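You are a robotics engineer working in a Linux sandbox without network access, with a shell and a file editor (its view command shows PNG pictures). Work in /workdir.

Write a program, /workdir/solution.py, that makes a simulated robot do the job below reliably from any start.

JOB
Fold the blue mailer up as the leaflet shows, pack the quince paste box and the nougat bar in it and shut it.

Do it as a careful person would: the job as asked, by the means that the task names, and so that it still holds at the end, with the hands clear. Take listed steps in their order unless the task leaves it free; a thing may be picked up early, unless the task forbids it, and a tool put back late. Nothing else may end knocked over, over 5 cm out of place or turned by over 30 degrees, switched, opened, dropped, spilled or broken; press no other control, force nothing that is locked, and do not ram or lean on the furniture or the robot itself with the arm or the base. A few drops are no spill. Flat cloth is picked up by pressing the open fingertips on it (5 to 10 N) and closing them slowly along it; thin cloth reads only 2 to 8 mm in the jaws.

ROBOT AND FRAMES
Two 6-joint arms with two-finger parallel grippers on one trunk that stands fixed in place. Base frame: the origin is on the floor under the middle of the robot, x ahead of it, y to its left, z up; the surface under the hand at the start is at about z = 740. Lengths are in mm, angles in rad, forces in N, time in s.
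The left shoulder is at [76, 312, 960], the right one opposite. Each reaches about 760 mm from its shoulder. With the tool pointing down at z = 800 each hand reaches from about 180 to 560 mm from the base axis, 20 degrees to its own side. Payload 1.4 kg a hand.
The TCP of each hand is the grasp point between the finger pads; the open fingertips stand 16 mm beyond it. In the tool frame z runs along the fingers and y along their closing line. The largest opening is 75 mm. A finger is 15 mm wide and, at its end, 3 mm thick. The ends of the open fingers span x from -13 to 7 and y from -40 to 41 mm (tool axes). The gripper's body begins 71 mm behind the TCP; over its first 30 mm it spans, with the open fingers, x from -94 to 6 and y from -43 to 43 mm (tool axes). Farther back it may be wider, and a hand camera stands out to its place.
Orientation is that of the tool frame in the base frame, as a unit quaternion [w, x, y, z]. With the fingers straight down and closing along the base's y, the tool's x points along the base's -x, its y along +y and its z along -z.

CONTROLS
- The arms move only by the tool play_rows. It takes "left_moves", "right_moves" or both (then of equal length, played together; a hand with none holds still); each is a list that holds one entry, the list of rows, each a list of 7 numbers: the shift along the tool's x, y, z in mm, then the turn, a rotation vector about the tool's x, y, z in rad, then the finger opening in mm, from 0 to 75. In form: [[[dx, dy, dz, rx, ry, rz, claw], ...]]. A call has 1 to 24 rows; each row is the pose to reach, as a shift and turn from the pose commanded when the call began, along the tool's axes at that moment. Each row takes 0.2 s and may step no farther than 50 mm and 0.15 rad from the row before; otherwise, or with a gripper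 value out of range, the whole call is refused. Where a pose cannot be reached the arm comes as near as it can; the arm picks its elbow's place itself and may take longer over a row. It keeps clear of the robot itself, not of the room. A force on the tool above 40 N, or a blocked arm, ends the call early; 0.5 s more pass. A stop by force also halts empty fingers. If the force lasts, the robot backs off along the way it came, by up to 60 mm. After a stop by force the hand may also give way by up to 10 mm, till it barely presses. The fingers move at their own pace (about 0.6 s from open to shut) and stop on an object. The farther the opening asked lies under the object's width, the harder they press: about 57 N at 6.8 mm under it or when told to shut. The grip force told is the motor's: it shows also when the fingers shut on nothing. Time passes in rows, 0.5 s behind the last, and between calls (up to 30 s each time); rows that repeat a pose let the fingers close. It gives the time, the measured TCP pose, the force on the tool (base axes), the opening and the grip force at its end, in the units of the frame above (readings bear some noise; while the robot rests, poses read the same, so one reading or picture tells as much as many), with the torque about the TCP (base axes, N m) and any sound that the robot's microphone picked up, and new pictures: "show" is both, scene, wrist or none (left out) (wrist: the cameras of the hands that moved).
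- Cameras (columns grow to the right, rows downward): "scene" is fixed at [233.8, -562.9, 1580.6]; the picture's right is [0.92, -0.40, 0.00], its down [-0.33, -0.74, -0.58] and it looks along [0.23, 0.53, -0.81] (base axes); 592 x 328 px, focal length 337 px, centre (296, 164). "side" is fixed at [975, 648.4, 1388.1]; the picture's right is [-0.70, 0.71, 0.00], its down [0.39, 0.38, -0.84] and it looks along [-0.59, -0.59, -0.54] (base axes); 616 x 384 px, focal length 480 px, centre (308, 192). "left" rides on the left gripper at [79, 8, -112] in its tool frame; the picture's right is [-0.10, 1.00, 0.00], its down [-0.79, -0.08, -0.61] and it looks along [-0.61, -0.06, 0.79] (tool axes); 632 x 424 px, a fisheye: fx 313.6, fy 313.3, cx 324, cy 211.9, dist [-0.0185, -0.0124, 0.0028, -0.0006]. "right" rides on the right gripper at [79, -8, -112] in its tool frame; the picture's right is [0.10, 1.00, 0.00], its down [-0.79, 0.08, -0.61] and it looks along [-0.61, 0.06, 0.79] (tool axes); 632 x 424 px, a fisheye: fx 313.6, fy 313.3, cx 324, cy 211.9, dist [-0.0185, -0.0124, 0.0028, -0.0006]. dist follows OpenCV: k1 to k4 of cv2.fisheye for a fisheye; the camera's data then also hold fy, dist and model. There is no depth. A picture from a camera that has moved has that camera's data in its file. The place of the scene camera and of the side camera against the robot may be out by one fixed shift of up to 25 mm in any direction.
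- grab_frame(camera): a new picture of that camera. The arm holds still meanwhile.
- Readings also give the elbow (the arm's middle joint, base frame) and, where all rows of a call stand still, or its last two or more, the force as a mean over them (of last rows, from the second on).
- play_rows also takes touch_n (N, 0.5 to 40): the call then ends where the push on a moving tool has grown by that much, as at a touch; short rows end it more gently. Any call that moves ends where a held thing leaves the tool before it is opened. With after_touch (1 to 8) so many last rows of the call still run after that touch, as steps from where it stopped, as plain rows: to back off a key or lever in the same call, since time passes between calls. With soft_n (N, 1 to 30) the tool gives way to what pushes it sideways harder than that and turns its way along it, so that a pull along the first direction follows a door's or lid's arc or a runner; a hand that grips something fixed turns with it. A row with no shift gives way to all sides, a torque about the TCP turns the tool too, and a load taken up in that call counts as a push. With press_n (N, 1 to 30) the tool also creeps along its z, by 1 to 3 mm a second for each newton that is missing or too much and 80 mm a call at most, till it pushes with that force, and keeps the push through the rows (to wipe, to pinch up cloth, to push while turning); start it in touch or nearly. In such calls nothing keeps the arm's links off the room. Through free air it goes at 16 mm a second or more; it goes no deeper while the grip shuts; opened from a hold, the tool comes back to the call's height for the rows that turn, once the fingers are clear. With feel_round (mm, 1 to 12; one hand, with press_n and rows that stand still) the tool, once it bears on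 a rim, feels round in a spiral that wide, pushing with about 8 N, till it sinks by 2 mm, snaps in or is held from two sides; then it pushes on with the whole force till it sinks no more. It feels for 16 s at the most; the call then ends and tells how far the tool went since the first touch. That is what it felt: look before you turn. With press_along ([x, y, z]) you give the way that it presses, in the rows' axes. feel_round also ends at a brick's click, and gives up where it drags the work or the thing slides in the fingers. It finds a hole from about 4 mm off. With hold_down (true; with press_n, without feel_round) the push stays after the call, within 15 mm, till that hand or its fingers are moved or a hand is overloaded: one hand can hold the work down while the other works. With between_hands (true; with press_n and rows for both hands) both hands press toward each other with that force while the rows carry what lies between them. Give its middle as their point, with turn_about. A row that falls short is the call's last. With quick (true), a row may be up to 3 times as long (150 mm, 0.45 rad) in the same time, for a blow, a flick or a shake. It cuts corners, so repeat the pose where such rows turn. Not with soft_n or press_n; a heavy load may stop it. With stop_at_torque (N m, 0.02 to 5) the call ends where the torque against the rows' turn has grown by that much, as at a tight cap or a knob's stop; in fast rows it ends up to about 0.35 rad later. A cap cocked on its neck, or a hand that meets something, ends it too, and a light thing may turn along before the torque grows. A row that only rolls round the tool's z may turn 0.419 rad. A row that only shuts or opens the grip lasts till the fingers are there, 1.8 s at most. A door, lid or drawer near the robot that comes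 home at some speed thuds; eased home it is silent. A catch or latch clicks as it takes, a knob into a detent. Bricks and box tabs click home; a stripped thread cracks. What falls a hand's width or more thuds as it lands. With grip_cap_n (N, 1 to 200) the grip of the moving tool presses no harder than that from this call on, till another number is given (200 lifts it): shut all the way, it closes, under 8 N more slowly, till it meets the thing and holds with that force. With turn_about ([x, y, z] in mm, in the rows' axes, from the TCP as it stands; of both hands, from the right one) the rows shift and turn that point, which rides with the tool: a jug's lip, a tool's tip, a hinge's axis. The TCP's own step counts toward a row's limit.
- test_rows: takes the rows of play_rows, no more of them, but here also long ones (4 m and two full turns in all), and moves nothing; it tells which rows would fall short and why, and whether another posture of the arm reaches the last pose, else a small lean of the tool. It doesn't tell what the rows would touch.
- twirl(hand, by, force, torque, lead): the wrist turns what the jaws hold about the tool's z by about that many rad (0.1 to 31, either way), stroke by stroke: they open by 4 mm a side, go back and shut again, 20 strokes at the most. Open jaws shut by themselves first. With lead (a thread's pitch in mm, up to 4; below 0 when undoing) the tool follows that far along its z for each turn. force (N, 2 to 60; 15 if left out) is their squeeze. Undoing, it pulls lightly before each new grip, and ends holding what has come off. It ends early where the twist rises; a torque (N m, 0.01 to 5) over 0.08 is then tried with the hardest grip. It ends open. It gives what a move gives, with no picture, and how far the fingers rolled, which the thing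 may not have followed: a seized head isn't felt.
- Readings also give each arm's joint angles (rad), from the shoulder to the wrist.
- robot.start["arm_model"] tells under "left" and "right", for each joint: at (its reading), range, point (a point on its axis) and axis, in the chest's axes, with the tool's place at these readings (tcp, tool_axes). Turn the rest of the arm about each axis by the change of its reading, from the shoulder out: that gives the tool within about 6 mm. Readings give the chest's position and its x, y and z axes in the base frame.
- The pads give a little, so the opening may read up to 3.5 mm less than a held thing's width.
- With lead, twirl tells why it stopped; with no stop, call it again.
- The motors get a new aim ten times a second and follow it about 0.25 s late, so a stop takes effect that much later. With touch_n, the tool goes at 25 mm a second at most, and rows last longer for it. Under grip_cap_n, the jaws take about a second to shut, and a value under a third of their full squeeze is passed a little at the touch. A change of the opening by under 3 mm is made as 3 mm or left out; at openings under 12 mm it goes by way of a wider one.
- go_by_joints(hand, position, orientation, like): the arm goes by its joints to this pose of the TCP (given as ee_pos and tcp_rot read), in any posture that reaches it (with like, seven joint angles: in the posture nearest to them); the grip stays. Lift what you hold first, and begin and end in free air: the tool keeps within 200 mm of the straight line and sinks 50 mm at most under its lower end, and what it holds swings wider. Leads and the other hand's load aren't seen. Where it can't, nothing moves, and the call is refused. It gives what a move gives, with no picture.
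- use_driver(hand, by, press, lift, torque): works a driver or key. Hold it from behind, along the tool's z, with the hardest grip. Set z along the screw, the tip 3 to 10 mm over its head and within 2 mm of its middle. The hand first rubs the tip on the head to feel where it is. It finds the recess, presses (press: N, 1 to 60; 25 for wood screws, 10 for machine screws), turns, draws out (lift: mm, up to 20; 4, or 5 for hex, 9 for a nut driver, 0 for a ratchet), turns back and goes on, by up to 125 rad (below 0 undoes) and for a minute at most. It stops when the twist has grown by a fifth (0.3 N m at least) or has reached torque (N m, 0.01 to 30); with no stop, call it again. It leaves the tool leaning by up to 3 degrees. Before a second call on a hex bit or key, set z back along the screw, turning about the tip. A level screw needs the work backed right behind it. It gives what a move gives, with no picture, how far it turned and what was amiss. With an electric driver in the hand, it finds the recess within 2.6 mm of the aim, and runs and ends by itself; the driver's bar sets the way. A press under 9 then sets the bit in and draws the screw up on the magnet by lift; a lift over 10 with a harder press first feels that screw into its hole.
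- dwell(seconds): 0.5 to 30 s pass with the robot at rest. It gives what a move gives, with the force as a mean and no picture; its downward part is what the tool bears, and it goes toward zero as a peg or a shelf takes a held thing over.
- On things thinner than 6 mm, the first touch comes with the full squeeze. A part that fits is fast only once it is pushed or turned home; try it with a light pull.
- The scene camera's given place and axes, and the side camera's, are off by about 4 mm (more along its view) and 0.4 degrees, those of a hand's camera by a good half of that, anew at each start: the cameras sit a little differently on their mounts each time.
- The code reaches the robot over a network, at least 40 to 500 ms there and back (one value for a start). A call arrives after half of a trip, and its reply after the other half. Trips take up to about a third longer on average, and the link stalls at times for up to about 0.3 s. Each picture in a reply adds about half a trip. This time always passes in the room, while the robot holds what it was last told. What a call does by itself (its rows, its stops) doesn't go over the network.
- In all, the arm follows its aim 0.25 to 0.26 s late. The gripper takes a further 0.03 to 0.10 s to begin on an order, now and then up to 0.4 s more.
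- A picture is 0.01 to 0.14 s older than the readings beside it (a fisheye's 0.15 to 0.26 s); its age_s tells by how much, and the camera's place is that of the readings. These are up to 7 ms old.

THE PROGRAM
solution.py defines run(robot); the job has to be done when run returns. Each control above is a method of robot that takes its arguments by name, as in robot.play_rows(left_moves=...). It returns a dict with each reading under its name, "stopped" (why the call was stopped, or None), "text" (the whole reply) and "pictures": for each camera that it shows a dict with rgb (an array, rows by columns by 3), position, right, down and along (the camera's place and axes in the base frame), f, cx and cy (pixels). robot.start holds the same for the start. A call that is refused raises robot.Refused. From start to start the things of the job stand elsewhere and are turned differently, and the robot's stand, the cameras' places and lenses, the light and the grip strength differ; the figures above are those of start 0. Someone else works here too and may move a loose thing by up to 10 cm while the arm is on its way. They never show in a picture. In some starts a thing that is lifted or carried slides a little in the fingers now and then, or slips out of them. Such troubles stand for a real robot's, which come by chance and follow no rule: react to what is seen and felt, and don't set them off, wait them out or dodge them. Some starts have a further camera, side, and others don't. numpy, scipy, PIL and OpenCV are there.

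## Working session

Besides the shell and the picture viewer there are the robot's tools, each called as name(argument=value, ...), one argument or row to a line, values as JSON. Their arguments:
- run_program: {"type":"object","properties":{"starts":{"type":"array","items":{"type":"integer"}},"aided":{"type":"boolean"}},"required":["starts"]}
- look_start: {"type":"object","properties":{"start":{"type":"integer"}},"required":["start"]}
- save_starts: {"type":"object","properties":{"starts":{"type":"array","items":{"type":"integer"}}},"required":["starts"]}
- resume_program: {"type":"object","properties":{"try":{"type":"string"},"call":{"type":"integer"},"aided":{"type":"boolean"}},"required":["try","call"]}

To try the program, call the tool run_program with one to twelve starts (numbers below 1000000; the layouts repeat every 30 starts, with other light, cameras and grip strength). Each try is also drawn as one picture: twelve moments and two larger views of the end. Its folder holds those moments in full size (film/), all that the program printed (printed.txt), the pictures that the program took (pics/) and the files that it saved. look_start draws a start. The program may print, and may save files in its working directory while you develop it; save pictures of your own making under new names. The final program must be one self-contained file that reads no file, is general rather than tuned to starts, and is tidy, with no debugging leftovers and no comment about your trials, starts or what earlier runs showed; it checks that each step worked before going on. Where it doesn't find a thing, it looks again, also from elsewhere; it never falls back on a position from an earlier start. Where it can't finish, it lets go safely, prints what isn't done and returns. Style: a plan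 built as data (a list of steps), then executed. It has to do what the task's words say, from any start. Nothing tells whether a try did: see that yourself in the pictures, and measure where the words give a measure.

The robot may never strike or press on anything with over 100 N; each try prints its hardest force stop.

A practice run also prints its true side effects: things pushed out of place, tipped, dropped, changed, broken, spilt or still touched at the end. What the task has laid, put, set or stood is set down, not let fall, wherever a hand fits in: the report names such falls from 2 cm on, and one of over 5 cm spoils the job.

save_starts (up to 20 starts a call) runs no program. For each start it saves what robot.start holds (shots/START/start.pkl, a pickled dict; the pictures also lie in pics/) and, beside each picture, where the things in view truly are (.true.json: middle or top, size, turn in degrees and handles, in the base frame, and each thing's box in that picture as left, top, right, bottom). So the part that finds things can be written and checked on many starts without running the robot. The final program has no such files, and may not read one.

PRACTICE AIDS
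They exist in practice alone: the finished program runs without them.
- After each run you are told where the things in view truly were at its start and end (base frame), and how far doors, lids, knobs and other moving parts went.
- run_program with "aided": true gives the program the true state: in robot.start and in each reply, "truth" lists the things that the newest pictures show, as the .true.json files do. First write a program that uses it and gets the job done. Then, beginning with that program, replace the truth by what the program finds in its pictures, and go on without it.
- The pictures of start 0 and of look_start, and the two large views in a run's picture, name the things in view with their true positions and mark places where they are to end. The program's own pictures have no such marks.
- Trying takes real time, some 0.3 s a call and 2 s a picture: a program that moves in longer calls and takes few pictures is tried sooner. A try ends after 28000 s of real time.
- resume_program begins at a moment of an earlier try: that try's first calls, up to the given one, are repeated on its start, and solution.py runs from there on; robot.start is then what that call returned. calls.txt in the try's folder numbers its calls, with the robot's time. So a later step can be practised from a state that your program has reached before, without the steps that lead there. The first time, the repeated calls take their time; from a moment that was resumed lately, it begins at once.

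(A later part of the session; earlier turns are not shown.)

```bash
cd /workdir && cat src/b_vision.py src/d_job.py
```

```text
# ---------------------------------------------------------------- seeing

def ramp(value, zero, one):
    return np.clip((value - zero) / (one - zero), 0, 1)


def camera_pose(picture):
    axes = np.array([picture['right'], picture['down'], picture['along']]).T
    return pose(Rotation.from_matrix(axes).as_matrix(), picture['position'])


class View:
    """A picture with its lens, the pose T of its camera, and maps of what is card and what is background."""

    def __init__(self, picture, T):
        self.T = T
        self.f = np.array([picture['f'], picture.get('fy', picture['f'])], float)
        self.c = np.array([picture['cx'], picture['cy']], float) - 0.5
        self.dist = picture['dist'] if picture.get('model') == 'fisheye' else None
        self.rgb = np.asarray(picture['rgb'], np.float32)
        tint = self.rgb[..., 2] - self.rgb[..., 0]
        blue = ramp(tint / (self.rgb.sum(-1) + 30), 0.08, 0.2)
        self.layers = np.dstack([tint, blue, (1 - blue) * ramp(self.rgb[..., 0] - tint, 80, 120)])

    def radius(self, angle):
        if self.dist is None:
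            return np.tan(np.minimum(angle, 1.5))
        angle = np.minimum(angle, 1.6)
        return angle * np.polyval([*self.dist[::-1], 1], angle ** 2)

    def project(self, points, T=None):
        p = apply(inv(self.T if T is None else T), points)
        r = np.maximum(np.linalg.norm(p[..., :2], axis=-1, keepdims=True), 1e-9)
        return p[..., :2] / r * self.radius(np.arctan2(r, p[..., 2:])) * self.f + self.c

    def rays(self, pixels):
        d = (pixels - self.c) / self.f
        r = np.maximum(np.linalg.norm(d, axis=-1, keepdims=True), 1e-9)
        angles = np.linspace(0, 1.5, 400)
        angle = np.interp(r, self.radius(angles), angles)
        return np.concatenate([d / r * np.sin(angle), np.cos(angle)], -1) @ self.T[:3, :3].T


def sample(image, pixels):
    if not pixels.size:
        return np.zeros(pixels.shape[:-1] + image.shape[2:], np.float32)
    return cv2.remap(image, pixels.astype(np.float32), None, cv2.INTER_LINEAR)


def grid(xs, ys, z):
    return np.stack(np.broadcast_arrays(xs[:, None], ys[None, :], z), -1)


class Blank:
    """The flat blank as a map of panel numbers, and points along the panels' rims and on their faces."""
    HALF = 320

    def __init__(self):
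        self.map = np.full((4 * self.HALF, 4 * self.HALF), -1, np.int32)
        rim = []
        for number, (*_, outline) in enumerate(PANELS.values()):
            corners = np.array(outline, float)
            cv2.fillPoly(self.map, [np.round(2 * (corners + self.HALF)).astype(np.int32)], number)
            for a, b in zip(corners, np.roll(corners, -1, 0)):
                length = np.linalg.norm(b - a)
                way, count = (b - a) / length, int(length // 6)
                rim += [(number, *(a + (b - a) * (i + 0.5) / count), CARD / 2, way[1], -way[0], 0) for i in range(count)]
        rim = np.array(rim)
        self.panel, self.point, self.normal = rim[:, 0].astype(int), rim[:, 1:4], rim[:, 4:]
        self.cut = self.panel_at(self.point + self.normal) < 0
        faces = grid(np.arange(-225.0, 230, 15), np.arange(-115.0, 295, 15), CARD).reshape(-1, 3)
        self.faces = faces[self.panel_at(faces) >= 0]

    def panel_at(self, points):
        cell = np.clip(np.round(2 * (points[..., :2] + self.HALF)), 0, len(self.map) - 1).astype(int)
        return self.map[cell[..., 1], cell[..., 0]]

    def depth(self, frames, eye, rays, level=CARD / 2):
        """How far each ray from the eye goes before it meets card, at a level within its thickness."""
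        starts = np.einsum('pji,pj->pi', frames[:, :3, :3], eye - frames[:, :3, 3])[:, None]
        ways = rays @ frames[:, :3, :3]
        lengths = (level - starts[..., 2]) / (ways[..., 2] + 1e-12)
        met = self.panel_at(starts + ways * lengths[..., None]) == np.arange(len(frames))[:, None]
        return np.where(met & (lengths > 0), lengths, np.inf).min(0)


BLANK = Blank()


def placed(frames, panels, points):
    return np.einsum('nij,nj->ni', frames[panels, :3, :3], points) + frames[panels, :3, 3]


@dataclass
class Edges:
    """Rim points found in a view: their panels, places on the flat blank, pixels and normals in the picture."""
    panel: np.ndarray
    point: np.ndarray
    pixel: np.ndarray
    normal: np.ndarray
    offset: np.ndarray
    missing: np.ndarray

    def errors(self, view, frames, T):
        return ((view.project(placed(frames, self.panel, self.point), T) - self.pixel) * self.normal).sum(1)


def expected_edges(view, frames):
    """The rim points that a view should show: as outline against the background, or as brown strip against card."""
    eye, axes = view.T[:3, 3], frames[BLANK.panel, :3, :3]
    middle = placed(frames, BLANK.panel, BLANK.point)
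    outward, face = np.einsum('nij,nj->ni', axes, BLANK.normal), axes[:, :, 2]
    pixel = view.project(middle)
    normal = (view.project(middle + np.cross(face, outward)) - pixel)[:, ::-1] * [1, -1]
    normal *= np.sign((normal * (view.project(middle + outward) - pixel)).sum(1, keepdims=True))
    normal /= np.linalg.norm(normal, axis=1, keepdims=True) + 1e-9
    rise = ((view.project(middle + face * CARD / 2) - pixel) * normal).sum(1)
    brown = BLANK.cut & (((eye - middle) * outward).sum(1) > 0)
    point = BLANK.point + np.outer(np.sign(rise) * ~brown, [0, 0, CARD / 2])
    pixel = pixel + normal * (abs(rise) * ~brown)[:, None]
    flank = np.minimum(abs(rise) * brown, 5) + 2
    inside, outside = (np.isfinite(BLANK.depth(frames, eye, view.rays(pixel + way * normal * (flank + 1)[:, None])))
                       for way in (-1, 1))
    sight = placed(frames, BLANK.panel, point) + 0.4 * outward - eye
    distance = np.linalg.norm(sight, axis=1)
    shown = np.minimum(*(BLANK.depth(frames, eye, sight / distance[:, None], z) for z in (0, CARD))) > distance - 2
    shown &= inside & (~outside | (flank > 2.6)) & ((pixel > 4) & (pixel < np.array(view.rgb.shape[1::-1]) - 5)).all(1)
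    return BLANK.panel[shown], point[shown], pixel[shown], normal[shown], flank[shown], outside[shown]


def find_edges(view, frames, reach):
    """Look for each expected rim point within so many pixels across its edge."""
    panel, point, pixel, normal, flank, strip = expected_edges(view, frames)
    offsets = np.arange(-reach, reach + 0.1, 0.5 if reach < 8 else 1)

    def across(shifts):
        return sample(view.layers, pixel[:, None] + shifts[..., None] * normal[:, None])

    inner, middle, outer = (across(offsets + way * flank[:, None]) for way in (-1, 0, 1))
    sides = np.minimum(inner[..., 0], outer[..., 0])
    strength = inner[..., 1] * np.where(strip[:, None], outer[..., 1] * (sides - middle[..., 0]) / (abs(sides) + 15),
                                        outer[..., 2] * (inner[..., 0] - outer[..., 0]) / (abs(inner[..., 0]) + 15))
    best = np.argmax(np.minimum(strength, 1) * (1 - 0.4 * abs(offsets) / reach), 1)
    found = strength[np.arange(len(best)), best] > 0.45
    window = np.outer(2 * flank, np.linspace(-1, 1, 17))
    tint = across(offsets[best, None] + window)[..., 0]
    high, low = tint[:, :9].max(1, keepdims=True), tint.min(1, keepdims=True) - 1e-3
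    dip = ramp(tint, 0.75 * high + 0.25 * low, 0.25 * high + 0.75 * low)
    offset = offsets[best] + np.where(strip, (dip * window).sum(1) / (dip.sum(1) + 1e-6), (8.5 - dip.sum(1)) * flank / 4)
    plain = np.minimum(np.minimum(inner, outer), middle)[:, len(offsets) // 2, 1:].max(1) > 0.5
    return Edges(panel[found], point[found], (pixel + offset[:, None] * normal)[found], normal[found], offset[found],
                 panel[plain & ~found])


def agreement(views, mailer, reach):
    """A score for how well the views bear out a state of the mailer."""
    frames = mailer.frames()
    found = [find_edges(view, frames, reach) for view in views]
    return sum((1 / (1 + (e.offset / reach) ** 2)).sum() - 0.7 * len(e.missing) for e in found)


def solve(errors, x, spreads, noise, outlier):
    """One robust Gauss-Newton step from x, for unknowns with normal priors. Gives them and their covariance."""
    start = errors(x)
    slopes = np.array([errors(x + step) - start for step in np.diag(spreads) * 1e-3]).T * 1e3
    x = x / spreads
    start = start - slopes @ x
    for width in outlier * np.array([4, 2, 1, 1, 1]):
        weighted = slopes.T / (1 + ((start + slopes @ x) / width) ** 2) / noise ** 2
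        covariance = np.linalg.inv(weighted @ slopes + np.eye(len(x)))
        x = -covariance @ weighted @ start
    return x * spreads, covariance * np.outer(spreads, spreads)


def fit_camera(view, mailer, reaches):
    """Move a view's camera till the mailer's edges fit. Gives the covariance of its twist and the edges."""
    frames, given, x = mailer.frames(), view.T, np.zeros(6)
    for reach in reaches:
        edges = find_edges(view, frames, reach)
        x, covariance = solve(lambda x: edges.errors(view, frames, given @ untwist(x)), x,
                              np.repeat([20, 0.07], 3), max(1.2, reach / 3), max(0.6, reach / 6))
        view.T = given @ untwist(x)
    return covariance, edges


def fit_mailer(views, mailer, creases, reaches):
    """Adjust the mailer's place and the named creases till its edges fit."""
    count = 3 + len(creases)
    spreads = np.r_[20, 20, 10, np.full(len(creases), 5), np.full(3 * len(views), 0.002)]

    def changed(x):
        folds = {name: mailer.folds[name] + change for name, change in zip(creases, x[3:])}
        return Mailer(on_table(*(spot(mailer.M) + x[:3])), {**mailer.folds, **folds})

    def errors(x):
        frames = changed(x).frames()
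        return np.concatenate([e.errors(view, frames, view.T @ pose(turn(wobble)))
                               for view, e, wobble in zip(views, found, x[count:].reshape(-1, 3))])

    best = np.zeros(len(spreads))
    for reach in reaches:
        found = [find_edges(view, changed(best).frames(), reach) for view in views]
        best = solve(errors, best, spreads, max(1.6, reach / 2), max(0.8, reach / 4))[0]
    return changed(best)


def scan_crease(views, mailer, name, low, high):
    """Try the angles of one crease, and keep the one that fits best."""
    now = mailer.folds[name]
    angles = [now, *np.arange(low, high + 1, 2.5 if name in ('back', 'lid') else 5)]
    best = max(angles, key=lambda a: agreement(views, mailer.folded({name: a}), 3) - 0.02 * abs(a - now))
    return mailer.folded({name: best})


def search_mailer(views, folds, near, span, swing):
    """The place, within span and swing of a spot, where most of the mailer falls on blue."""
    cell, rim = 5, 62
    points = placed(Mailer(np.eye(4), folds).frames(), BLANK.panel_at(BLANK.faces), BLANK.faces)
    levels = np.round((points[:, 2] - CARD) / 10).astype(int)
    size = 2 * int(span / cell) + 1
    steps = cell * np.arange(-(size // 2) - rim, size // 2 + rim + 1.0)
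    maps = {level: sum(sample(0.3 * view.layers[..., 1] - view.layers[..., 2],
                              view.project(grid(near[0] + steps, near[1] + steps, TABLE + CARD + 10.0 * level)))
                       for view in views) for level in set(levels)}
    places = []
    for yaw in near[2] + np.arange(-swing, swing + 1, 2):
        cells = np.round((points @ rz(yaw).T)[:, :2] / cell).astype(int) + rim
        score = sum(maps[level][i:i + size, j:j + size] for (i, j), level in zip(cells, levels))
        i, j = np.unravel_index(score.argmax(), score.shape)
        places.append((score[i, j], near[0] + steps[i + rim], near[1] + steps[j + rim], yaw))
    return Mailer(on_table(*max(places)[1:]), dict(folds))


def colours(view):
    """Maps of what in a view has the table's colour, is orange, or is pale."""
    red, green, blue = np.moveaxis(cv2.GaussianBlur(view.rgb, (0, 0), 0.8) + 10, -1, 0)
    warmth, paleness, lit = np.log(red / green), np.log(blue / green), ramp(red, 75, 95)
    yellow = (lit > 0.5) & (warmth > -0.05) & (warmth < 0.33) & (paleness < -0.45)
    usual = np.median([warmth[yellow], paleness[yellow]], axis=1) if yellow.any() else (0.15, -0.8)
    orange = lit * ramp(warmth - usual[0], 0.14, 0.28)
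    pale = lit * (1 - orange) * ramp(paleness / usual[1], 0.7, 0.5)
    return np.dstack([lit - orange - pale, orange, pale])


def search_item(view, item, near, span, cell, floor=TABLE):
    """The best match for an item within span of a spot: its score (1 at best) and its pose."""
    length, width, height = item.size
    steps = np.arange(-span - 90.0, span + 91, cell)
    cells = grid(near[0] + steps, near[1] + steps, floor + height)
    table, orange, pale, blue = np.moveaxis(sample(np.dstack([colours(view), view.layers[..., 1]]), view.project(cells)), -1, 0)
    eye = view.T[:3, 3] - (near[0], near[1], floor)
    side_face = eye * height / eye[2] * (span < 200)
    offsets = cell * np.arange(-(90 // cell), 90 // cell + 1)
    matches = []
    for yaw in np.arange(0, 180, cell * 1.5):
        beyond = [(abs((grid(offsets, offsets, 0) - share * side_face) @ rz(yaw))[..., :2] - (length / 2, width / 2)).max(2)
                  for share in (0, 0.5, 1)]
        core, beyond = ramp(beyond[0], -6, -10), np.min(beyond, 0)
        within = ramp(beyond, cell / 2, -cell / 2)
        score = sum(cv2.filter2D(layer, -1, part / part.sum()) / 3 for part, layer in (
            (core, pale - table - blue),
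            (within - core, (orange if item.orange else pale - orange) - table - blue),
            (ramp(beyond, 16, 12) - within, table + blue - orange - pale)))
        score = np.where(np.outer(abs(steps) <= span, abs(steps) <= span), score, -1)
        i, j = np.unravel_index(score.argmax(), score.shape)
        matches.append((score[i, j], *cells[i, j, :2], yaw))
    return max(matches)[0], on_table(*max(matches)[1:])


# ---------------------------------------------------------------- what the robot knows

@dataclass(frozen=True)
class Item:
    name: str
    size: tuple
    orange: bool


QUINCE = Item('quince paste box', (100, 55, 19), True)
NOUGAT = Item('nougat bar', (120, 40, 17), False)
AHEAD = on_table(0, 0, -90)
HOME = {hand: Side(hand, AHEAD).upright((260, 350, 260), 155, 32) for hand in HANDS}
LOOKOUTS = (((300, 300, 230), 90, 0), ((230, 390, 300), 90, 25))
FARTHER_LOOKOUTS = (((430, 330, 250), 60, 15), ((120, 330, 220), 120, 0))
ARM_SPREADS = np.r_[np.radians([2] * 6), [8] * 3, np.radians([1] * 3), [2] * 3, np.radians([0.25] * 3)]
ARM_SCATTER = np.diag(np.r_[[0.4] * 3, np.radians([0.08] * 3)] ** 2)


class Job:
    """The robot with its picture of the mailer and the items."""

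    def __init__(self, robot):
        self.rig = Rig(robot)
        self.arms = self.rig.arms
        self.mailer = None
        self.unsure, self.locked = {}, set()
        self.items, self.packed = {}, []
        self.sightings, self.sighted_at = [], []
        self.holds = dict.fromkeys(HANDS)

    def side(self, hand):
        return Side(hand, self.mailer.M)

    def go_home(self, *hands):
        for hand in hands:
            self.arms[hand].bias = np.zeros(6)
        away = [hand for hand in hands if max(gap(self.arms[hand].goal, HOME[hand])) > 1]
        if away:
            self.rig.move_all({hand: self.arms[hand].route(HOME[hand]) + [Way(opening=0)] for hand in away}, FULL_GRIP)
        for hand in hands:
            if hand in away or self.arms[hand].adrift:
                self.rig.resync(hand)

    def fits(self, views, mailer):
        found = [find_edges(view, mailer.frames(), 3) for view in views]
        seen, missing = sum(len(e.panel) for e in found), sum(len(e.missing) for e in found)
        return seen >= 50 and missing <= 0.3 * seen

    def sight_blank(self, hand):
        """Add what a hand's camera sees of the flat blank to the arms' calibration."""
        view = self.rig.view(hand)
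        apparent = search_mailer([view], self.mailer.folds, spot(self.mailer.M), 70, 10)
        tries = []
        for view.T in (view.T, self.mailer.M @ inv(apparent.M) @ view.T):
            covariance, edges = fit_camera(view, self.mailer, (25, 18, 12, 8, 5, 3, 2))
            tries.append((len(edges.panel) - len(edges.missing), view.T, covariance))
        _, view.T, covariance = max(tries, key=lambda result: result[0])
        if not self.fits([view], self.mailer):
            return False
        whitening = np.linalg.inv(np.linalg.cholesky(covariance + ARM_SCATTER))
        self.sightings.append((hand, self.arms[hand].q, len(self.sighted_at) - 1, inv(self.mailer.M) @ view.T, whitening))
        return self.fit_arms()[-1] < 8

    def fit_arms(self):
        """Fit the arms' errors and the blank's places to all sightings. Gives each sighting's misfit."""
        def errors(x):
            places = [on_table(*place) for place in self.sighted_at + x[36:].reshape(-1, 3)]
            error = dict(zip(HANDS, x[:36].reshape(2, -1)))
            return np.concatenate([whitening @ twist(inv(places[place] @ seen) @ self.arms[hand].camera(q, error[hand]))
                                   for hand, q, place, seen, whitening in self.sightings])

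        spreads = np.r_[ARM_SPREADS, ARM_SPREADS, [50, 50, 20] * len(self.sighted_at)]
        x = np.zeros(len(spreads))
        for outlier in (100, 10, 3):
            x = solve(errors, x, spreads, 1, outlier)[0]
        misfits = np.linalg.norm(errors(x).reshape(-1, 6), axis=1)
        for arm, error in zip(self.arms.values(), x[:36].reshape(2, -1)):
            arm.goal, arm.error = true_pose(arm.hand, arm.joints_for(arm.goal), error), error
        self.sighted_at = list(self.sighted_at + x[36:].reshape(-1, 3))
        self.mailer = Mailer(on_table(*self.sighted_at[-1]), self.mailer.folds)
        return misfits

    def look(self, otherwise=None, cameras=HANDS):
        """Bring the mailer's place and folds up to date, and tell how far it has moved.

        Unsure creases are tried over their ranges. Otherwise names other folds that it may have instead.
        """
        views = [self.rig.view(camera) for camera in cameras]
        creases = [name for name in PANELS if name in self.unsure or (self.mailer.folds[name] and name not in self.locked)]

        def refined(mailer):
            for reaches in ((14, 10, 7, 5), (5, 4, 3, 2)):
                for name, (low, high) in self.unsure.items():
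                    mailer = scan_crease(views, mailer, name, low, high)
                mailer = fit_mailer(views, mailer, creases, reaches)
            return mailer

        states = [refined(self.mailer)] + ([refined(self.mailer.folded(otherwise))] if otherwise else [])
        for span, swing in ((30, 12), (150, 60)):
            for folds in (self.mailer.folds, states[0].folds):
                states.append(refined(search_mailer(views, folds, spot(self.mailer.M), span, swing)))
            best = max(states, key=lambda mailer: agreement(views, mailer, 2) + 5 * (mailer is states[0]))
            if self.fits(views, best):
                moved = gap(self.mailer.M, best.M)
                self.mailer, self.unsure = best, {}
                return moved[0] + 2 * moved[1]
        raise Trouble('the mailer is not seen as it should be')

    def survey(self, lookouts=LOOKOUTS):
        """Pictures of the table from each hand's home and lookouts."""
        self.go_home(*HANDS)
        views = [self.rig.view(hand) for hand in HANDS]
        for hand in HANDS:
            for lookout in lookouts:
                self.rig.travel(hand, Side(hand, AHEAD).upright(*lookout))
                views.append(self.rig.view(hand))
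            self.go_home(hand)
        return views

    def spot_item(self, item, views, near=(480, 0), span=650):
        rough = [(view, search_item(view, item, near, span, 5)[1]) for view in views]
        score, P = max((search_item(view, item, spot(P), 16, 2) for view, P in rough), key=lambda match: match[0])
        if score > 0.5:
            self.items[item] = P
        return score > 0.5

    def find_item(self, item, views):
        if not (self.spot_item(item, views) or self.spot_item(item, self.survey(FARTHER_LOOKOUTS))
                or self.spot_item(item, [self.rig.view('scene')])):
            raise Trouble(f'the {item.name} is not found')
```

```bash
cd /workdir && cat src/e_prepare.py src/f_walls.py
```

```text
# ---------------------------------------------------------------- getting ready

def viewpoints(hand, M, count, seed):
    """Tool poses, as unlike as may be, from which a hand's camera sees the flat blank."""
    random, centre, poses = np.random.default_rng(seed), apply(M, (0, 50, 0)), []
    for _ in range(4000):
        x, y, z, *turns = random.uniform((-50, 280, 60, -180, 0, -180), (250, 540, 200, 180, 55, 180))
        T = Side(hand, AHEAD).slanted((x, y, z), *turns)
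        sight = apply(inv(T), centre) - (79, 0, -112)
        distance = np.linalg.norm(sight)
        if distance < 450 and sight @ (-0.36, 0, 0.93) > cos(20) * distance and room(hand, T) > 12:
            poses.append(T)
    if len(poses) < count:
        raise Trouble('the blank is out of sight')
    joints = np.array([ik(hand, T)[0] for T in [HOME[hand]] + poses]) * (1.5, 1.5, 1.5, 1, 1, 0.6)
    chosen = [0]
    for _ in range(count):
        chosen.append(np.linalg.norm(joints[:, None] - joints[chosen], axis=2).min(1).argmax())
    return [poses[i - 1] for i in sorted(chosen[1:], key=lambda i: joints[i, 5])]


def calibrate(job, count):
    """Find the flat blank, and measure the arms' errors on it."""
    job.go_home(*HANDS)
    views = [job.rig.view(camera) for camera in ('scene', *HANDS)]
    job.mailer = search_mailer(views, dict.fromkeys(PANELS, 0.0), (430, 0, 0), 350, 180)
    sightings, places = len(job.sightings), len(job.sighted_at)
    job.sighted_at.append(spot(job.mailer.M))
    for hand in HANDS:
        good = int(job.sight_blank(hand))
        for T in viewpoints(hand, job.mailer.M, count, sightings):
            job.rig.travel(hand, T)
            good += job.sight_blank(hand)
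        job.go_home(hand)
        if good < 0.7 * (count + 1):
            del job.sightings[sightings:], job.sighted_at[places:]
            raise Trouble('the pictures of the blank do not agree')


def find_items(job):
    views = job.survey()
    for item in (QUINCE, NOUGAT):
        job.find_item(item, views)


def grasps(hand, P):
    """The ways to take an item that lies at P, as (merit, heading, pitch), the best first."""
    return sorted(((min(room(hand, Side(hand, P).upright((0, 0, 4), heading, pitch)), 14) - 0.1 * abs(pitch), heading, pitch)
                   for heading in (0, 180) for pitch in range(-25, 41, 5)), reverse=True)


def nearer_hand(P):
    return 'left' if P[1, 3] > 0 else 'right'


def draw_nearer(job, item):
    """Hook a fingertip behind an item that lies too far off, and pull it closer."""
    P = job.items[item]
    hand = nearer_hand(P)
    x, y, _ = P[:3, 3] - foot(hand)
    side = Side(hand, on_table(*P[:2, 3], np.degrees(np.arctan2(-x, y))))
    skew = spot(P)[2] - spot(side.M)[2]
    behind = 35 + min(item.size[0] / (abs(sin(skew)) + 1e-6), item.size[1] / (abs(cos(skew)) + 1e-6)) / 2
    hook = max((side.slanted((0, behind, 8), -90, tilt, roll) for tilt in range(25, 56, 5) for roll in (-80, -40, 0, 40, 80)),
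               key=lambda T: min(room(hand, T), room(hand, raised(T, 45)), 10) - T[2, 2])
    end = pose(None, side.vector(0, -120, 0)) @ hook
    job.rig.travel(hand, raised(end, 80), raised(hook, 45), opening=0)
    job.rig.move(hand, Way(hook, pace=8), end, Way(raised(end, 80), pace=20))
    job.go_home(hand)


def pick(job, item, hand, grasp):
    """Take an item off the table in the grasp that grasp(its pose) gives. Gives the tool's pose in the item's frame."""
    rig, arm = job.rig, job.arms[hand]
    for height in (100, 50, 50, 50):
        before = job.items[item]
        rig.travel(hand, drawn_back(grasp(before), height), opening=OPEN)
        if not job.spot_item(item, [rig.view(hand)], spot(before), 130):
            raise Trouble(f'the {item.name} is no longer where it was')
        if height < 100 and max(gap(grasp(before), grasp(job.items[item]))) < 6:
            break
    T = grasp(job.items[item])
    rig.move(hand, raised(T, 28), Way())
    rig.settle(hand)
    rig.move(hand, Way(T, pace=6), Way())
    rig.move(hand, Way(opening=0, rows=8), squeeze=8)
    if abs(arm.opening - item.size[1]) > 6:
        raise Trouble(f'the fingers missed the {item.name}')
    rig.move(hand, Way(raised(T, 12), pace=5))
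    return inv(job.items[item]) @ T


def still_held(job, item, hand):
    if abs(job.arms[hand].opening - item.size[1]) > 6:
        raise Trouble(f'the {item.name} slipped out of the fingers')


def set_aside(job, item):
    """Move an item out of the mailer's way, to where its hand easily takes it again."""
    hand = nearer_hand(job.items[item])
    for _ in range(3):
        if grasps(hand, job.items[item])[0][0] > 1:
            break
        draw_nearer(job, item)
        job.find_item(item, job.survey())
    held = pick(job, item, hand, lambda P: Side(hand, P).upright((0, 0, 4), *grasps(hand, P)[0][1:]))
    taken = np.vstack([apply(job.mailer.M, BLANK.faces)] + [
        apply(P, 60 * BALL) for other, P in job.items.items() if other != item])

    def merit(P):
        return (min(np.linalg.norm(taken - P[:3, 3], axis=1).min(), 110) / 3 + min(room(hand, P @ held), 20)
                - np.linalg.norm(P[:2, 3] - (390, -SIGN[hand] * 440)) / 20 - gap(P, job.items[item])[1] / 100)

    place = max((on_table(x, -SIGN[hand] * y, yaw) for x in (350, 390, 450, 510) for y in (440, 500)
                 for yaw in range(0, 360, 30)), key=merit)
    T = place @ held
    job.rig.travel(hand, raised(job.arms[hand].goal, 15), raised(T, 27))
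    still_held(job, item, hand)
    job.rig.move(hand, Way(raised(T, -1), pace=5), Way(rows=2), Way(opening=OPEN, rows=5), Way(raised(T, 70), pace=15))
    if not job.spot_item(item, [job.rig.view(hand)], spot(place), 30):
        raise Trouble(f'the {item.name} is not where it was put')
    job.go_home(hand)


def lay_out(job, station):
    """Turn and slide the flat blank to its station under two fingertips."""
    rig, target = job.rig, on_table(*station)
    middle = pose(None, (0, 60, 0))
    for _ in range(10):
        job.look()
        now, end = spot(job.mailer.M @ middle), spot(target @ middle)
        swing = wrapped(end[2] - now[2])
        if abs(swing) < 4.5 and np.linalg.norm(end[:2] - now[:2]) < 14:
            return
        if abs(swing) > 65:
            end[0] = station[0]
        swing = np.clip(1.15 * swing + np.clip(swing, -6, 6), -75, 75)
        stages = [on_table(*(now[:2] + (end - now)[:2] * min(2 * share, 1)), now[2] + swing * share) @ inv(middle)
                  for share in np.linspace(0, 1, 13)]
        across = job.mailer.M[:3, :3].T @ rz(-swing / 2) @ (0, -115, 0)
        hover, stroke = {}, {}
        for hand in HANDS:
            side = Side(hand, AHEAD)
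            points = np.array([apply(M, (0, 20, CARD) + SIGN[hand] * across) for M in stages])
            poses = [side.upright(side.tip_of(pose(None, p), (0, 0, 0)), 165, 32, 0, TIP_CORNER) for p in points]
            pulls = [4.2 * way / np.linalg.norm(way) for way in np.diff(points, axis=0)]
            hover[hand] = job.arms[hand].route(raised(poses[0], 25))
            stroke[hand] = [Way(poses[0], pace=5), Way(push=down(8))]
            stroke[hand] += [Way(T, push=down(8) + pull, pace=100, rows=3) for T, pull in zip(poses[1:], pulls)]
        rig.move_all(hover)
        if job.look() < 20:
            rig.move_all(stroke)
            rig.move_all({hand: [Way(arm.T, push=FREE), Way(raised(arm.T, 40), pace=10)] for hand, arm in job.arms.items()})
            job.mailer.M = stages[-2]
        job.go_home(*HANDS)
    raise Trouble('the blank does not come to its station')


# ---------------------------------------------------------------- holding the mailer

def on_front(side, angle, x, pitch, reach=35):
    """Fingers either side of the front wall, with their tips at that reach from its crease."""
    return side.upright((x, -59 - reach * cos(angle), CARD / 2 + reach * sin(angle)), 180, pitch, angle - 90)


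def on_side_wall(side, y, z, pitch=40):
    """Fingers either side of the double wall on the hand's own side."""
    return side.upright((94.8, y, z), 90, pitch, 0, (4, 0, 15.5))


def check_pinch(job, hand, what, thickness=CARD):
    if not thickness - 2 < job.arms[hand].opening < thickness + 4:
        raise Trouble(f'the fingers do not have {what}')


def let_go(job, hand):
    """Ease a hand off whatever it touches, draw it back along its fingers, and take it home."""
    arm = job.arms[hand]
    if max(gap(arm.goal, HOME[hand])) > 1:
        job.rig.press(hand, FREE)
        opening = min(arm.opening + 24, OPEN) if arm.opening > arm.grip + 1 else None
        job.rig.move(hand, Way(opening=opening, rows=3), Way(drawn_back(arm.goal, 65), pace=12))
        job.rig.travel(hand, pose(None, Side(hand, AHEAD).vector(70, 0, 30)) @ arm.goal)
    job.go_home(hand)
    job.holds[hand] = None


def approach(job, hand, hover, opening):
    """Go to the pose that hover() gives, and again if the mailer has been moved meanwhile."""
    for _ in range(3):
        job.rig.travel(hand, hover(), opening=opening)
        if job.look() < 12:
            return
    raise Trouble('the mailer does not lie still')


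def hold_front(job, hand, x=60, pitch=33):
    if job.holds[hand] == ('front', x, pitch):
        return
    for each in HANDS:
        let_go(job, each)
    approach(job, hand, lambda: on_front(job.side(hand), 89, x + 30, pitch, 90), 34)
    T = on_front(job.side(hand), 89, x, pitch)
    job.rig.move(hand, drawn_back(T, 45), Way(T, pace=9), Way(), squeeze=FULL_GRIP)
    job.rig.settle(hand)
    job.rig.move(hand, Way(opening=0, rows=5), Way(push=down(3)))
    check_pinch(job, hand, 'the front wall')
    job.holds[hand] = ('front', x, pitch)


def hold_side_wall(job, hand):
    if job.holds[hand] == 'side':
        return
    for each in HANDS:
        let_go(job, each)
    approach(job, hand, lambda: drawn_back(on_side_wall(job.side(hand), -8, 25), 85), 40)
    job.rig.move(hand, Way(on_side_wall(job.side(hand), -8, 25), pace=12), Way(), Way(opening=0, rows=5), squeeze=FULL_GRIP)
    check_pinch(job, hand, 'the side wall', 10)
    job.holds[hand] = 'side'


def carry(job, hand, station):
    """Slide the held mailer to a station."""
    target = on_table(*station)
    if max(gap(job.mailer.M, target)) > 6:
        grip = inv(job.mailer.M) @ job.arms[hand].goal
        count = int(max(np.divide(gap(job.mailer.M, target), (8, 3)))) + 4
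        job.rig.move(hand, *(Way(between(job.mailer.M, target, sin(a) ** 2) @ grip, push=down(2))
                             for a in np.linspace(0, 90, count)), Way())
        job.mailer.M = target
        job.look()


def bring(job, hand, station):
    """Slide the mailer to a station and leave it there."""
    if max(gap(job.mailer.M, on_table(*station))) > 10:
        if not job.holds[hand]:
            hold_front(job, hand, 40, 15)
        carry(job, hand, station)
    for each in HANDS:
        let_go(job, each)
    job.look()


def tilt(job, hand, angle):
    """Tip the held mailer toward the hand, so that its far side comes off the table. Gives the way back down."""
    arm, pivot = job.arms[hand], job.mailer.M @ pose(None, (105 * SIGN[hand], 0, 0))
    level, held = arm.goal, inv(arm.T) @ job.mailer.M
    job.rig.move(hand, Way(push=FREE), Way(pivot @ pose(ry(SIGN[hand] * angle)) @ inv(pivot) @ level, pace=1.5), Way())
    job.mailer.M = on_table(*spot(arm.T @ held))
    return Way(level, pace=2)


# ---------------------------------------------------------------- front and back wall

FRONT_STATION = (375, -45, -130)
BACK_STATION = (372, 55, -122)


def pry_front(job):
    """Start the front wall: one fingertip bears on the base, the other grips the wall's edge and rolls it up."""
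    hand, rig, x = 'right', job.rig, -45
    flat = job.mailer.folds['front'] < 6
    if flat:
        lay_out(job, FRONT_STATION)

    def astride(z):
        return job.side(hand).upright((x, -88.3, z), 180, 28, -1.8, TIP_CORNER)

    approach(job, hand, lambda: drawn_back(astride(12), 45), OPEN)
    job.unsure = {'front': (0, 60)}
    rig.move(hand, astride(26), Way(astride(7), pace=4), Way(rows=2), squeeze=FULL_GRIP)
    rig.settle(hand)
    rig.move(hand, Way(astride(1.5), pace=2), Way(push=down(20), rows=4), Way())
    rig.move(hand, Way(opening=0, rows=7), squeeze=14)
    side, heel = job.side(hand), (7, -job.arms[hand].opening / 2, 15.5)
    pivot = side.tip_of(job.arms[hand].T, heel)
    for part in np.split(np.linspace(2, 26 if flat else 56, 18), 3):
        if job.arms[hand].opening > 50:
            rig.move(hand, *(side.upright(pivot, 180, 28, lean, heel) for lean in part))
    rig.wait(4)
    rig.move(hand, Way(opening=OPEN, rows=3))
    let_go(job, hand)


def fold_front(job):
    """Pinch the front wall and bend it so far over that it springs back to upright."""
    hand, rig, x, pitch = 'right', job.rig, -45, 15
    angle = job.mailer.folds['front']
    start = max(angle, 55)

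    def around(opening):
        edge = np.array([x, -59 - 62 * cos(angle), 62 * sin(angle)])
        tip = edge + min(24, (edge[2] - 6) / sin(start)) * np.array([0, cos(start), -sin(start)])
        return job.side(hand).upright(tip, 180, pitch, start - 90, (1, np.interp(angle, (30, 55), (opening / 2 - 6, 0)), 15.5))

    approach(job, hand, lambda: drawn_back(around(36), 60), 36)
    side = job.side(hand)
    job.unsure = {'front': (10, 110), 'left front ear': (-40, 10), 'right front ear': (-40, 10)}
    rig.move(hand, drawn_back(around(36), 35), Way(around(36), pace=6), Way(), squeeze=FULL_GRIP)
    rig.move(hand, Way(on_front(side, start, x, pitch, 39), opening=0, rows=4), Way(rows=3), Way(push=down(4)))
    check_pinch(job, hand, 'the front wall')
    for part in np.split(np.linspace(start, 152, 24), 4):
        rig.move(hand, *(on_front(side, a, x, pitch, 39) for a in part))
    rig.wait(15)
    job.mailer.folds['front'] = 88
    rig.move(hand, *(on_front(side, a, x, pitch, 39) for a in np.linspace(152, 96, 13)))
    rig.move(hand, Way(opening=36, push=FREE, rows=3))
    let_go(job, hand)


def on_wing(M, back, opening=CARD):
    """The right hand's pose on the lid's wing as it takes the back wall to an angle; the wing bends to suit the wrist."""
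    folds = {'back': back, 'lid': np.interp(back, (0, 12, 100, 135), (0, 6, 6, 0)),
             'right wing': np.interp(back, (4, 12, 25, 45, 70, 100, 125, 148), (35, 28, 20, 15, 8, -3, -18, -35))}
    wing = Side('right', M @ panel_poses(folds)['right wing'])
    return wing.upright((100, 192, 0), 90, -np.interp(back, (0, 10, 30, 70), (-5, 0, 8, 20)), 90, (1, -opening / 2, 15.5))


def take_wing(job, back):
    """Pinch the lid's right wing, while the left hand holds the mailer, and tips it if the wing lies on the table."""
    level = tilt(job, 'left', np.interp(job.mailer.folds['back'], (0, 9), (6, 0)))
    rig, M, side = job.rig, job.mailer.M, job.side('right')
    below = np.interp(back, (7, 25), (15, 28))

    def beside(x, z=0):
        return pose(None, side.vector(x, below * sin(back), z - below * cos(back))) @ on_wing(M, back, 50)

    rig.travel('right', beside(100, 50), opening=50)
    rig.move('right', beside(62, 2), Way(beside(8), pace=7), Way())
    rig.move('right', Way(on_wing(M, back), opening=14, rows=3), Way(opening=0, rows=7), squeeze=14)
    rig.move('left', level)
    check_pinch(job, 'right', 'the wing')


def pin_base(job):
    """Move the left hand from the front wall onto the base, and press it down."""
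    rig, side = job.rig, job.side('left')
    pin = side.upright((30, -3, CARD), 90, 33, 0, TIP_CORNER)
    rig.move('left', Way(opening=30, rows=3), Way(drawn_back(job.arms['left'].goal, 60), pace=12))
    job.holds['left'] = None
    rig.travel('left', raised(pin, 90), opening=0)
    rig.move('left', raised(pin, 18), Way(pin, pace=3), Way(push=down(5), rows=2), Way())
    for newtons in (16, 24):
        rig.press('left', down(newtons))


def fold_back(job):
    """Raise the back wall by the lid's wing, and bend it so far over that it springs back to upright."""
    rig = job.rig
    hold_front(job, 'left', 40, 15)
    carry(job, 'left', BACK_STATION)
    start = max(job.mailer.folds['back'], 7)
    job.unsure = unsure = {'back': (0, 110), 'right wing': (-30, 20)}
    take_wing(job, start)
    pin_base(job)
    M, side = job.mailer.M, job.side('right')
    for part in np.split(np.linspace(start + 3, 88, 21), 3):
        rig.move('right', *(Way(on_wing(M, a), push=side.vector(0, -sin(a), cos(a)) * 2) for a in part))
    rig.move('right', Way(push=side.vector(0, -2, -7), rows=3), squeeze=25)
    check_pinch(job, 'right', 'the wing')
    shift = pose(None, (55, 20, 0))
    rig.press('left', down(8))
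    rig.move_all({hand: [Way(shift @ arm.goal, push=down(7) + (3.5, 1, 0), rows=14), Way(push=down(7), rows=2)]
                  for hand, arm in job.arms.items()})
    job.mailer = Mailer(shift @ M, {**job.mailer.folds, 'back': 88})
    let_go(job, 'left')
    job.look(cameras=('left',))
    M, job.unsure = job.mailer.M, unsure
    job.mailer.M = end = M @ pose(None, (0, -15, 0))
    for part in np.split(np.linspace(92, 148, 16), 4):
        rig.move('right', *(Way(on_wing(between(M, end, ramp(a, 92, 115)), a),
                                push=side.vector(0, -2 * ramp(a, 120, 100), -7)) for a in part))
    rig.wait(15)
    rig.move('right', *(Way(on_wing(end, a), push=down(4)) for a in np.linspace(144, 94, 14)))
    rig.move('right', Way(opening=50, push=FREE, rows=3), on_wing(end, 84))
    let_go(job, 'right')
```

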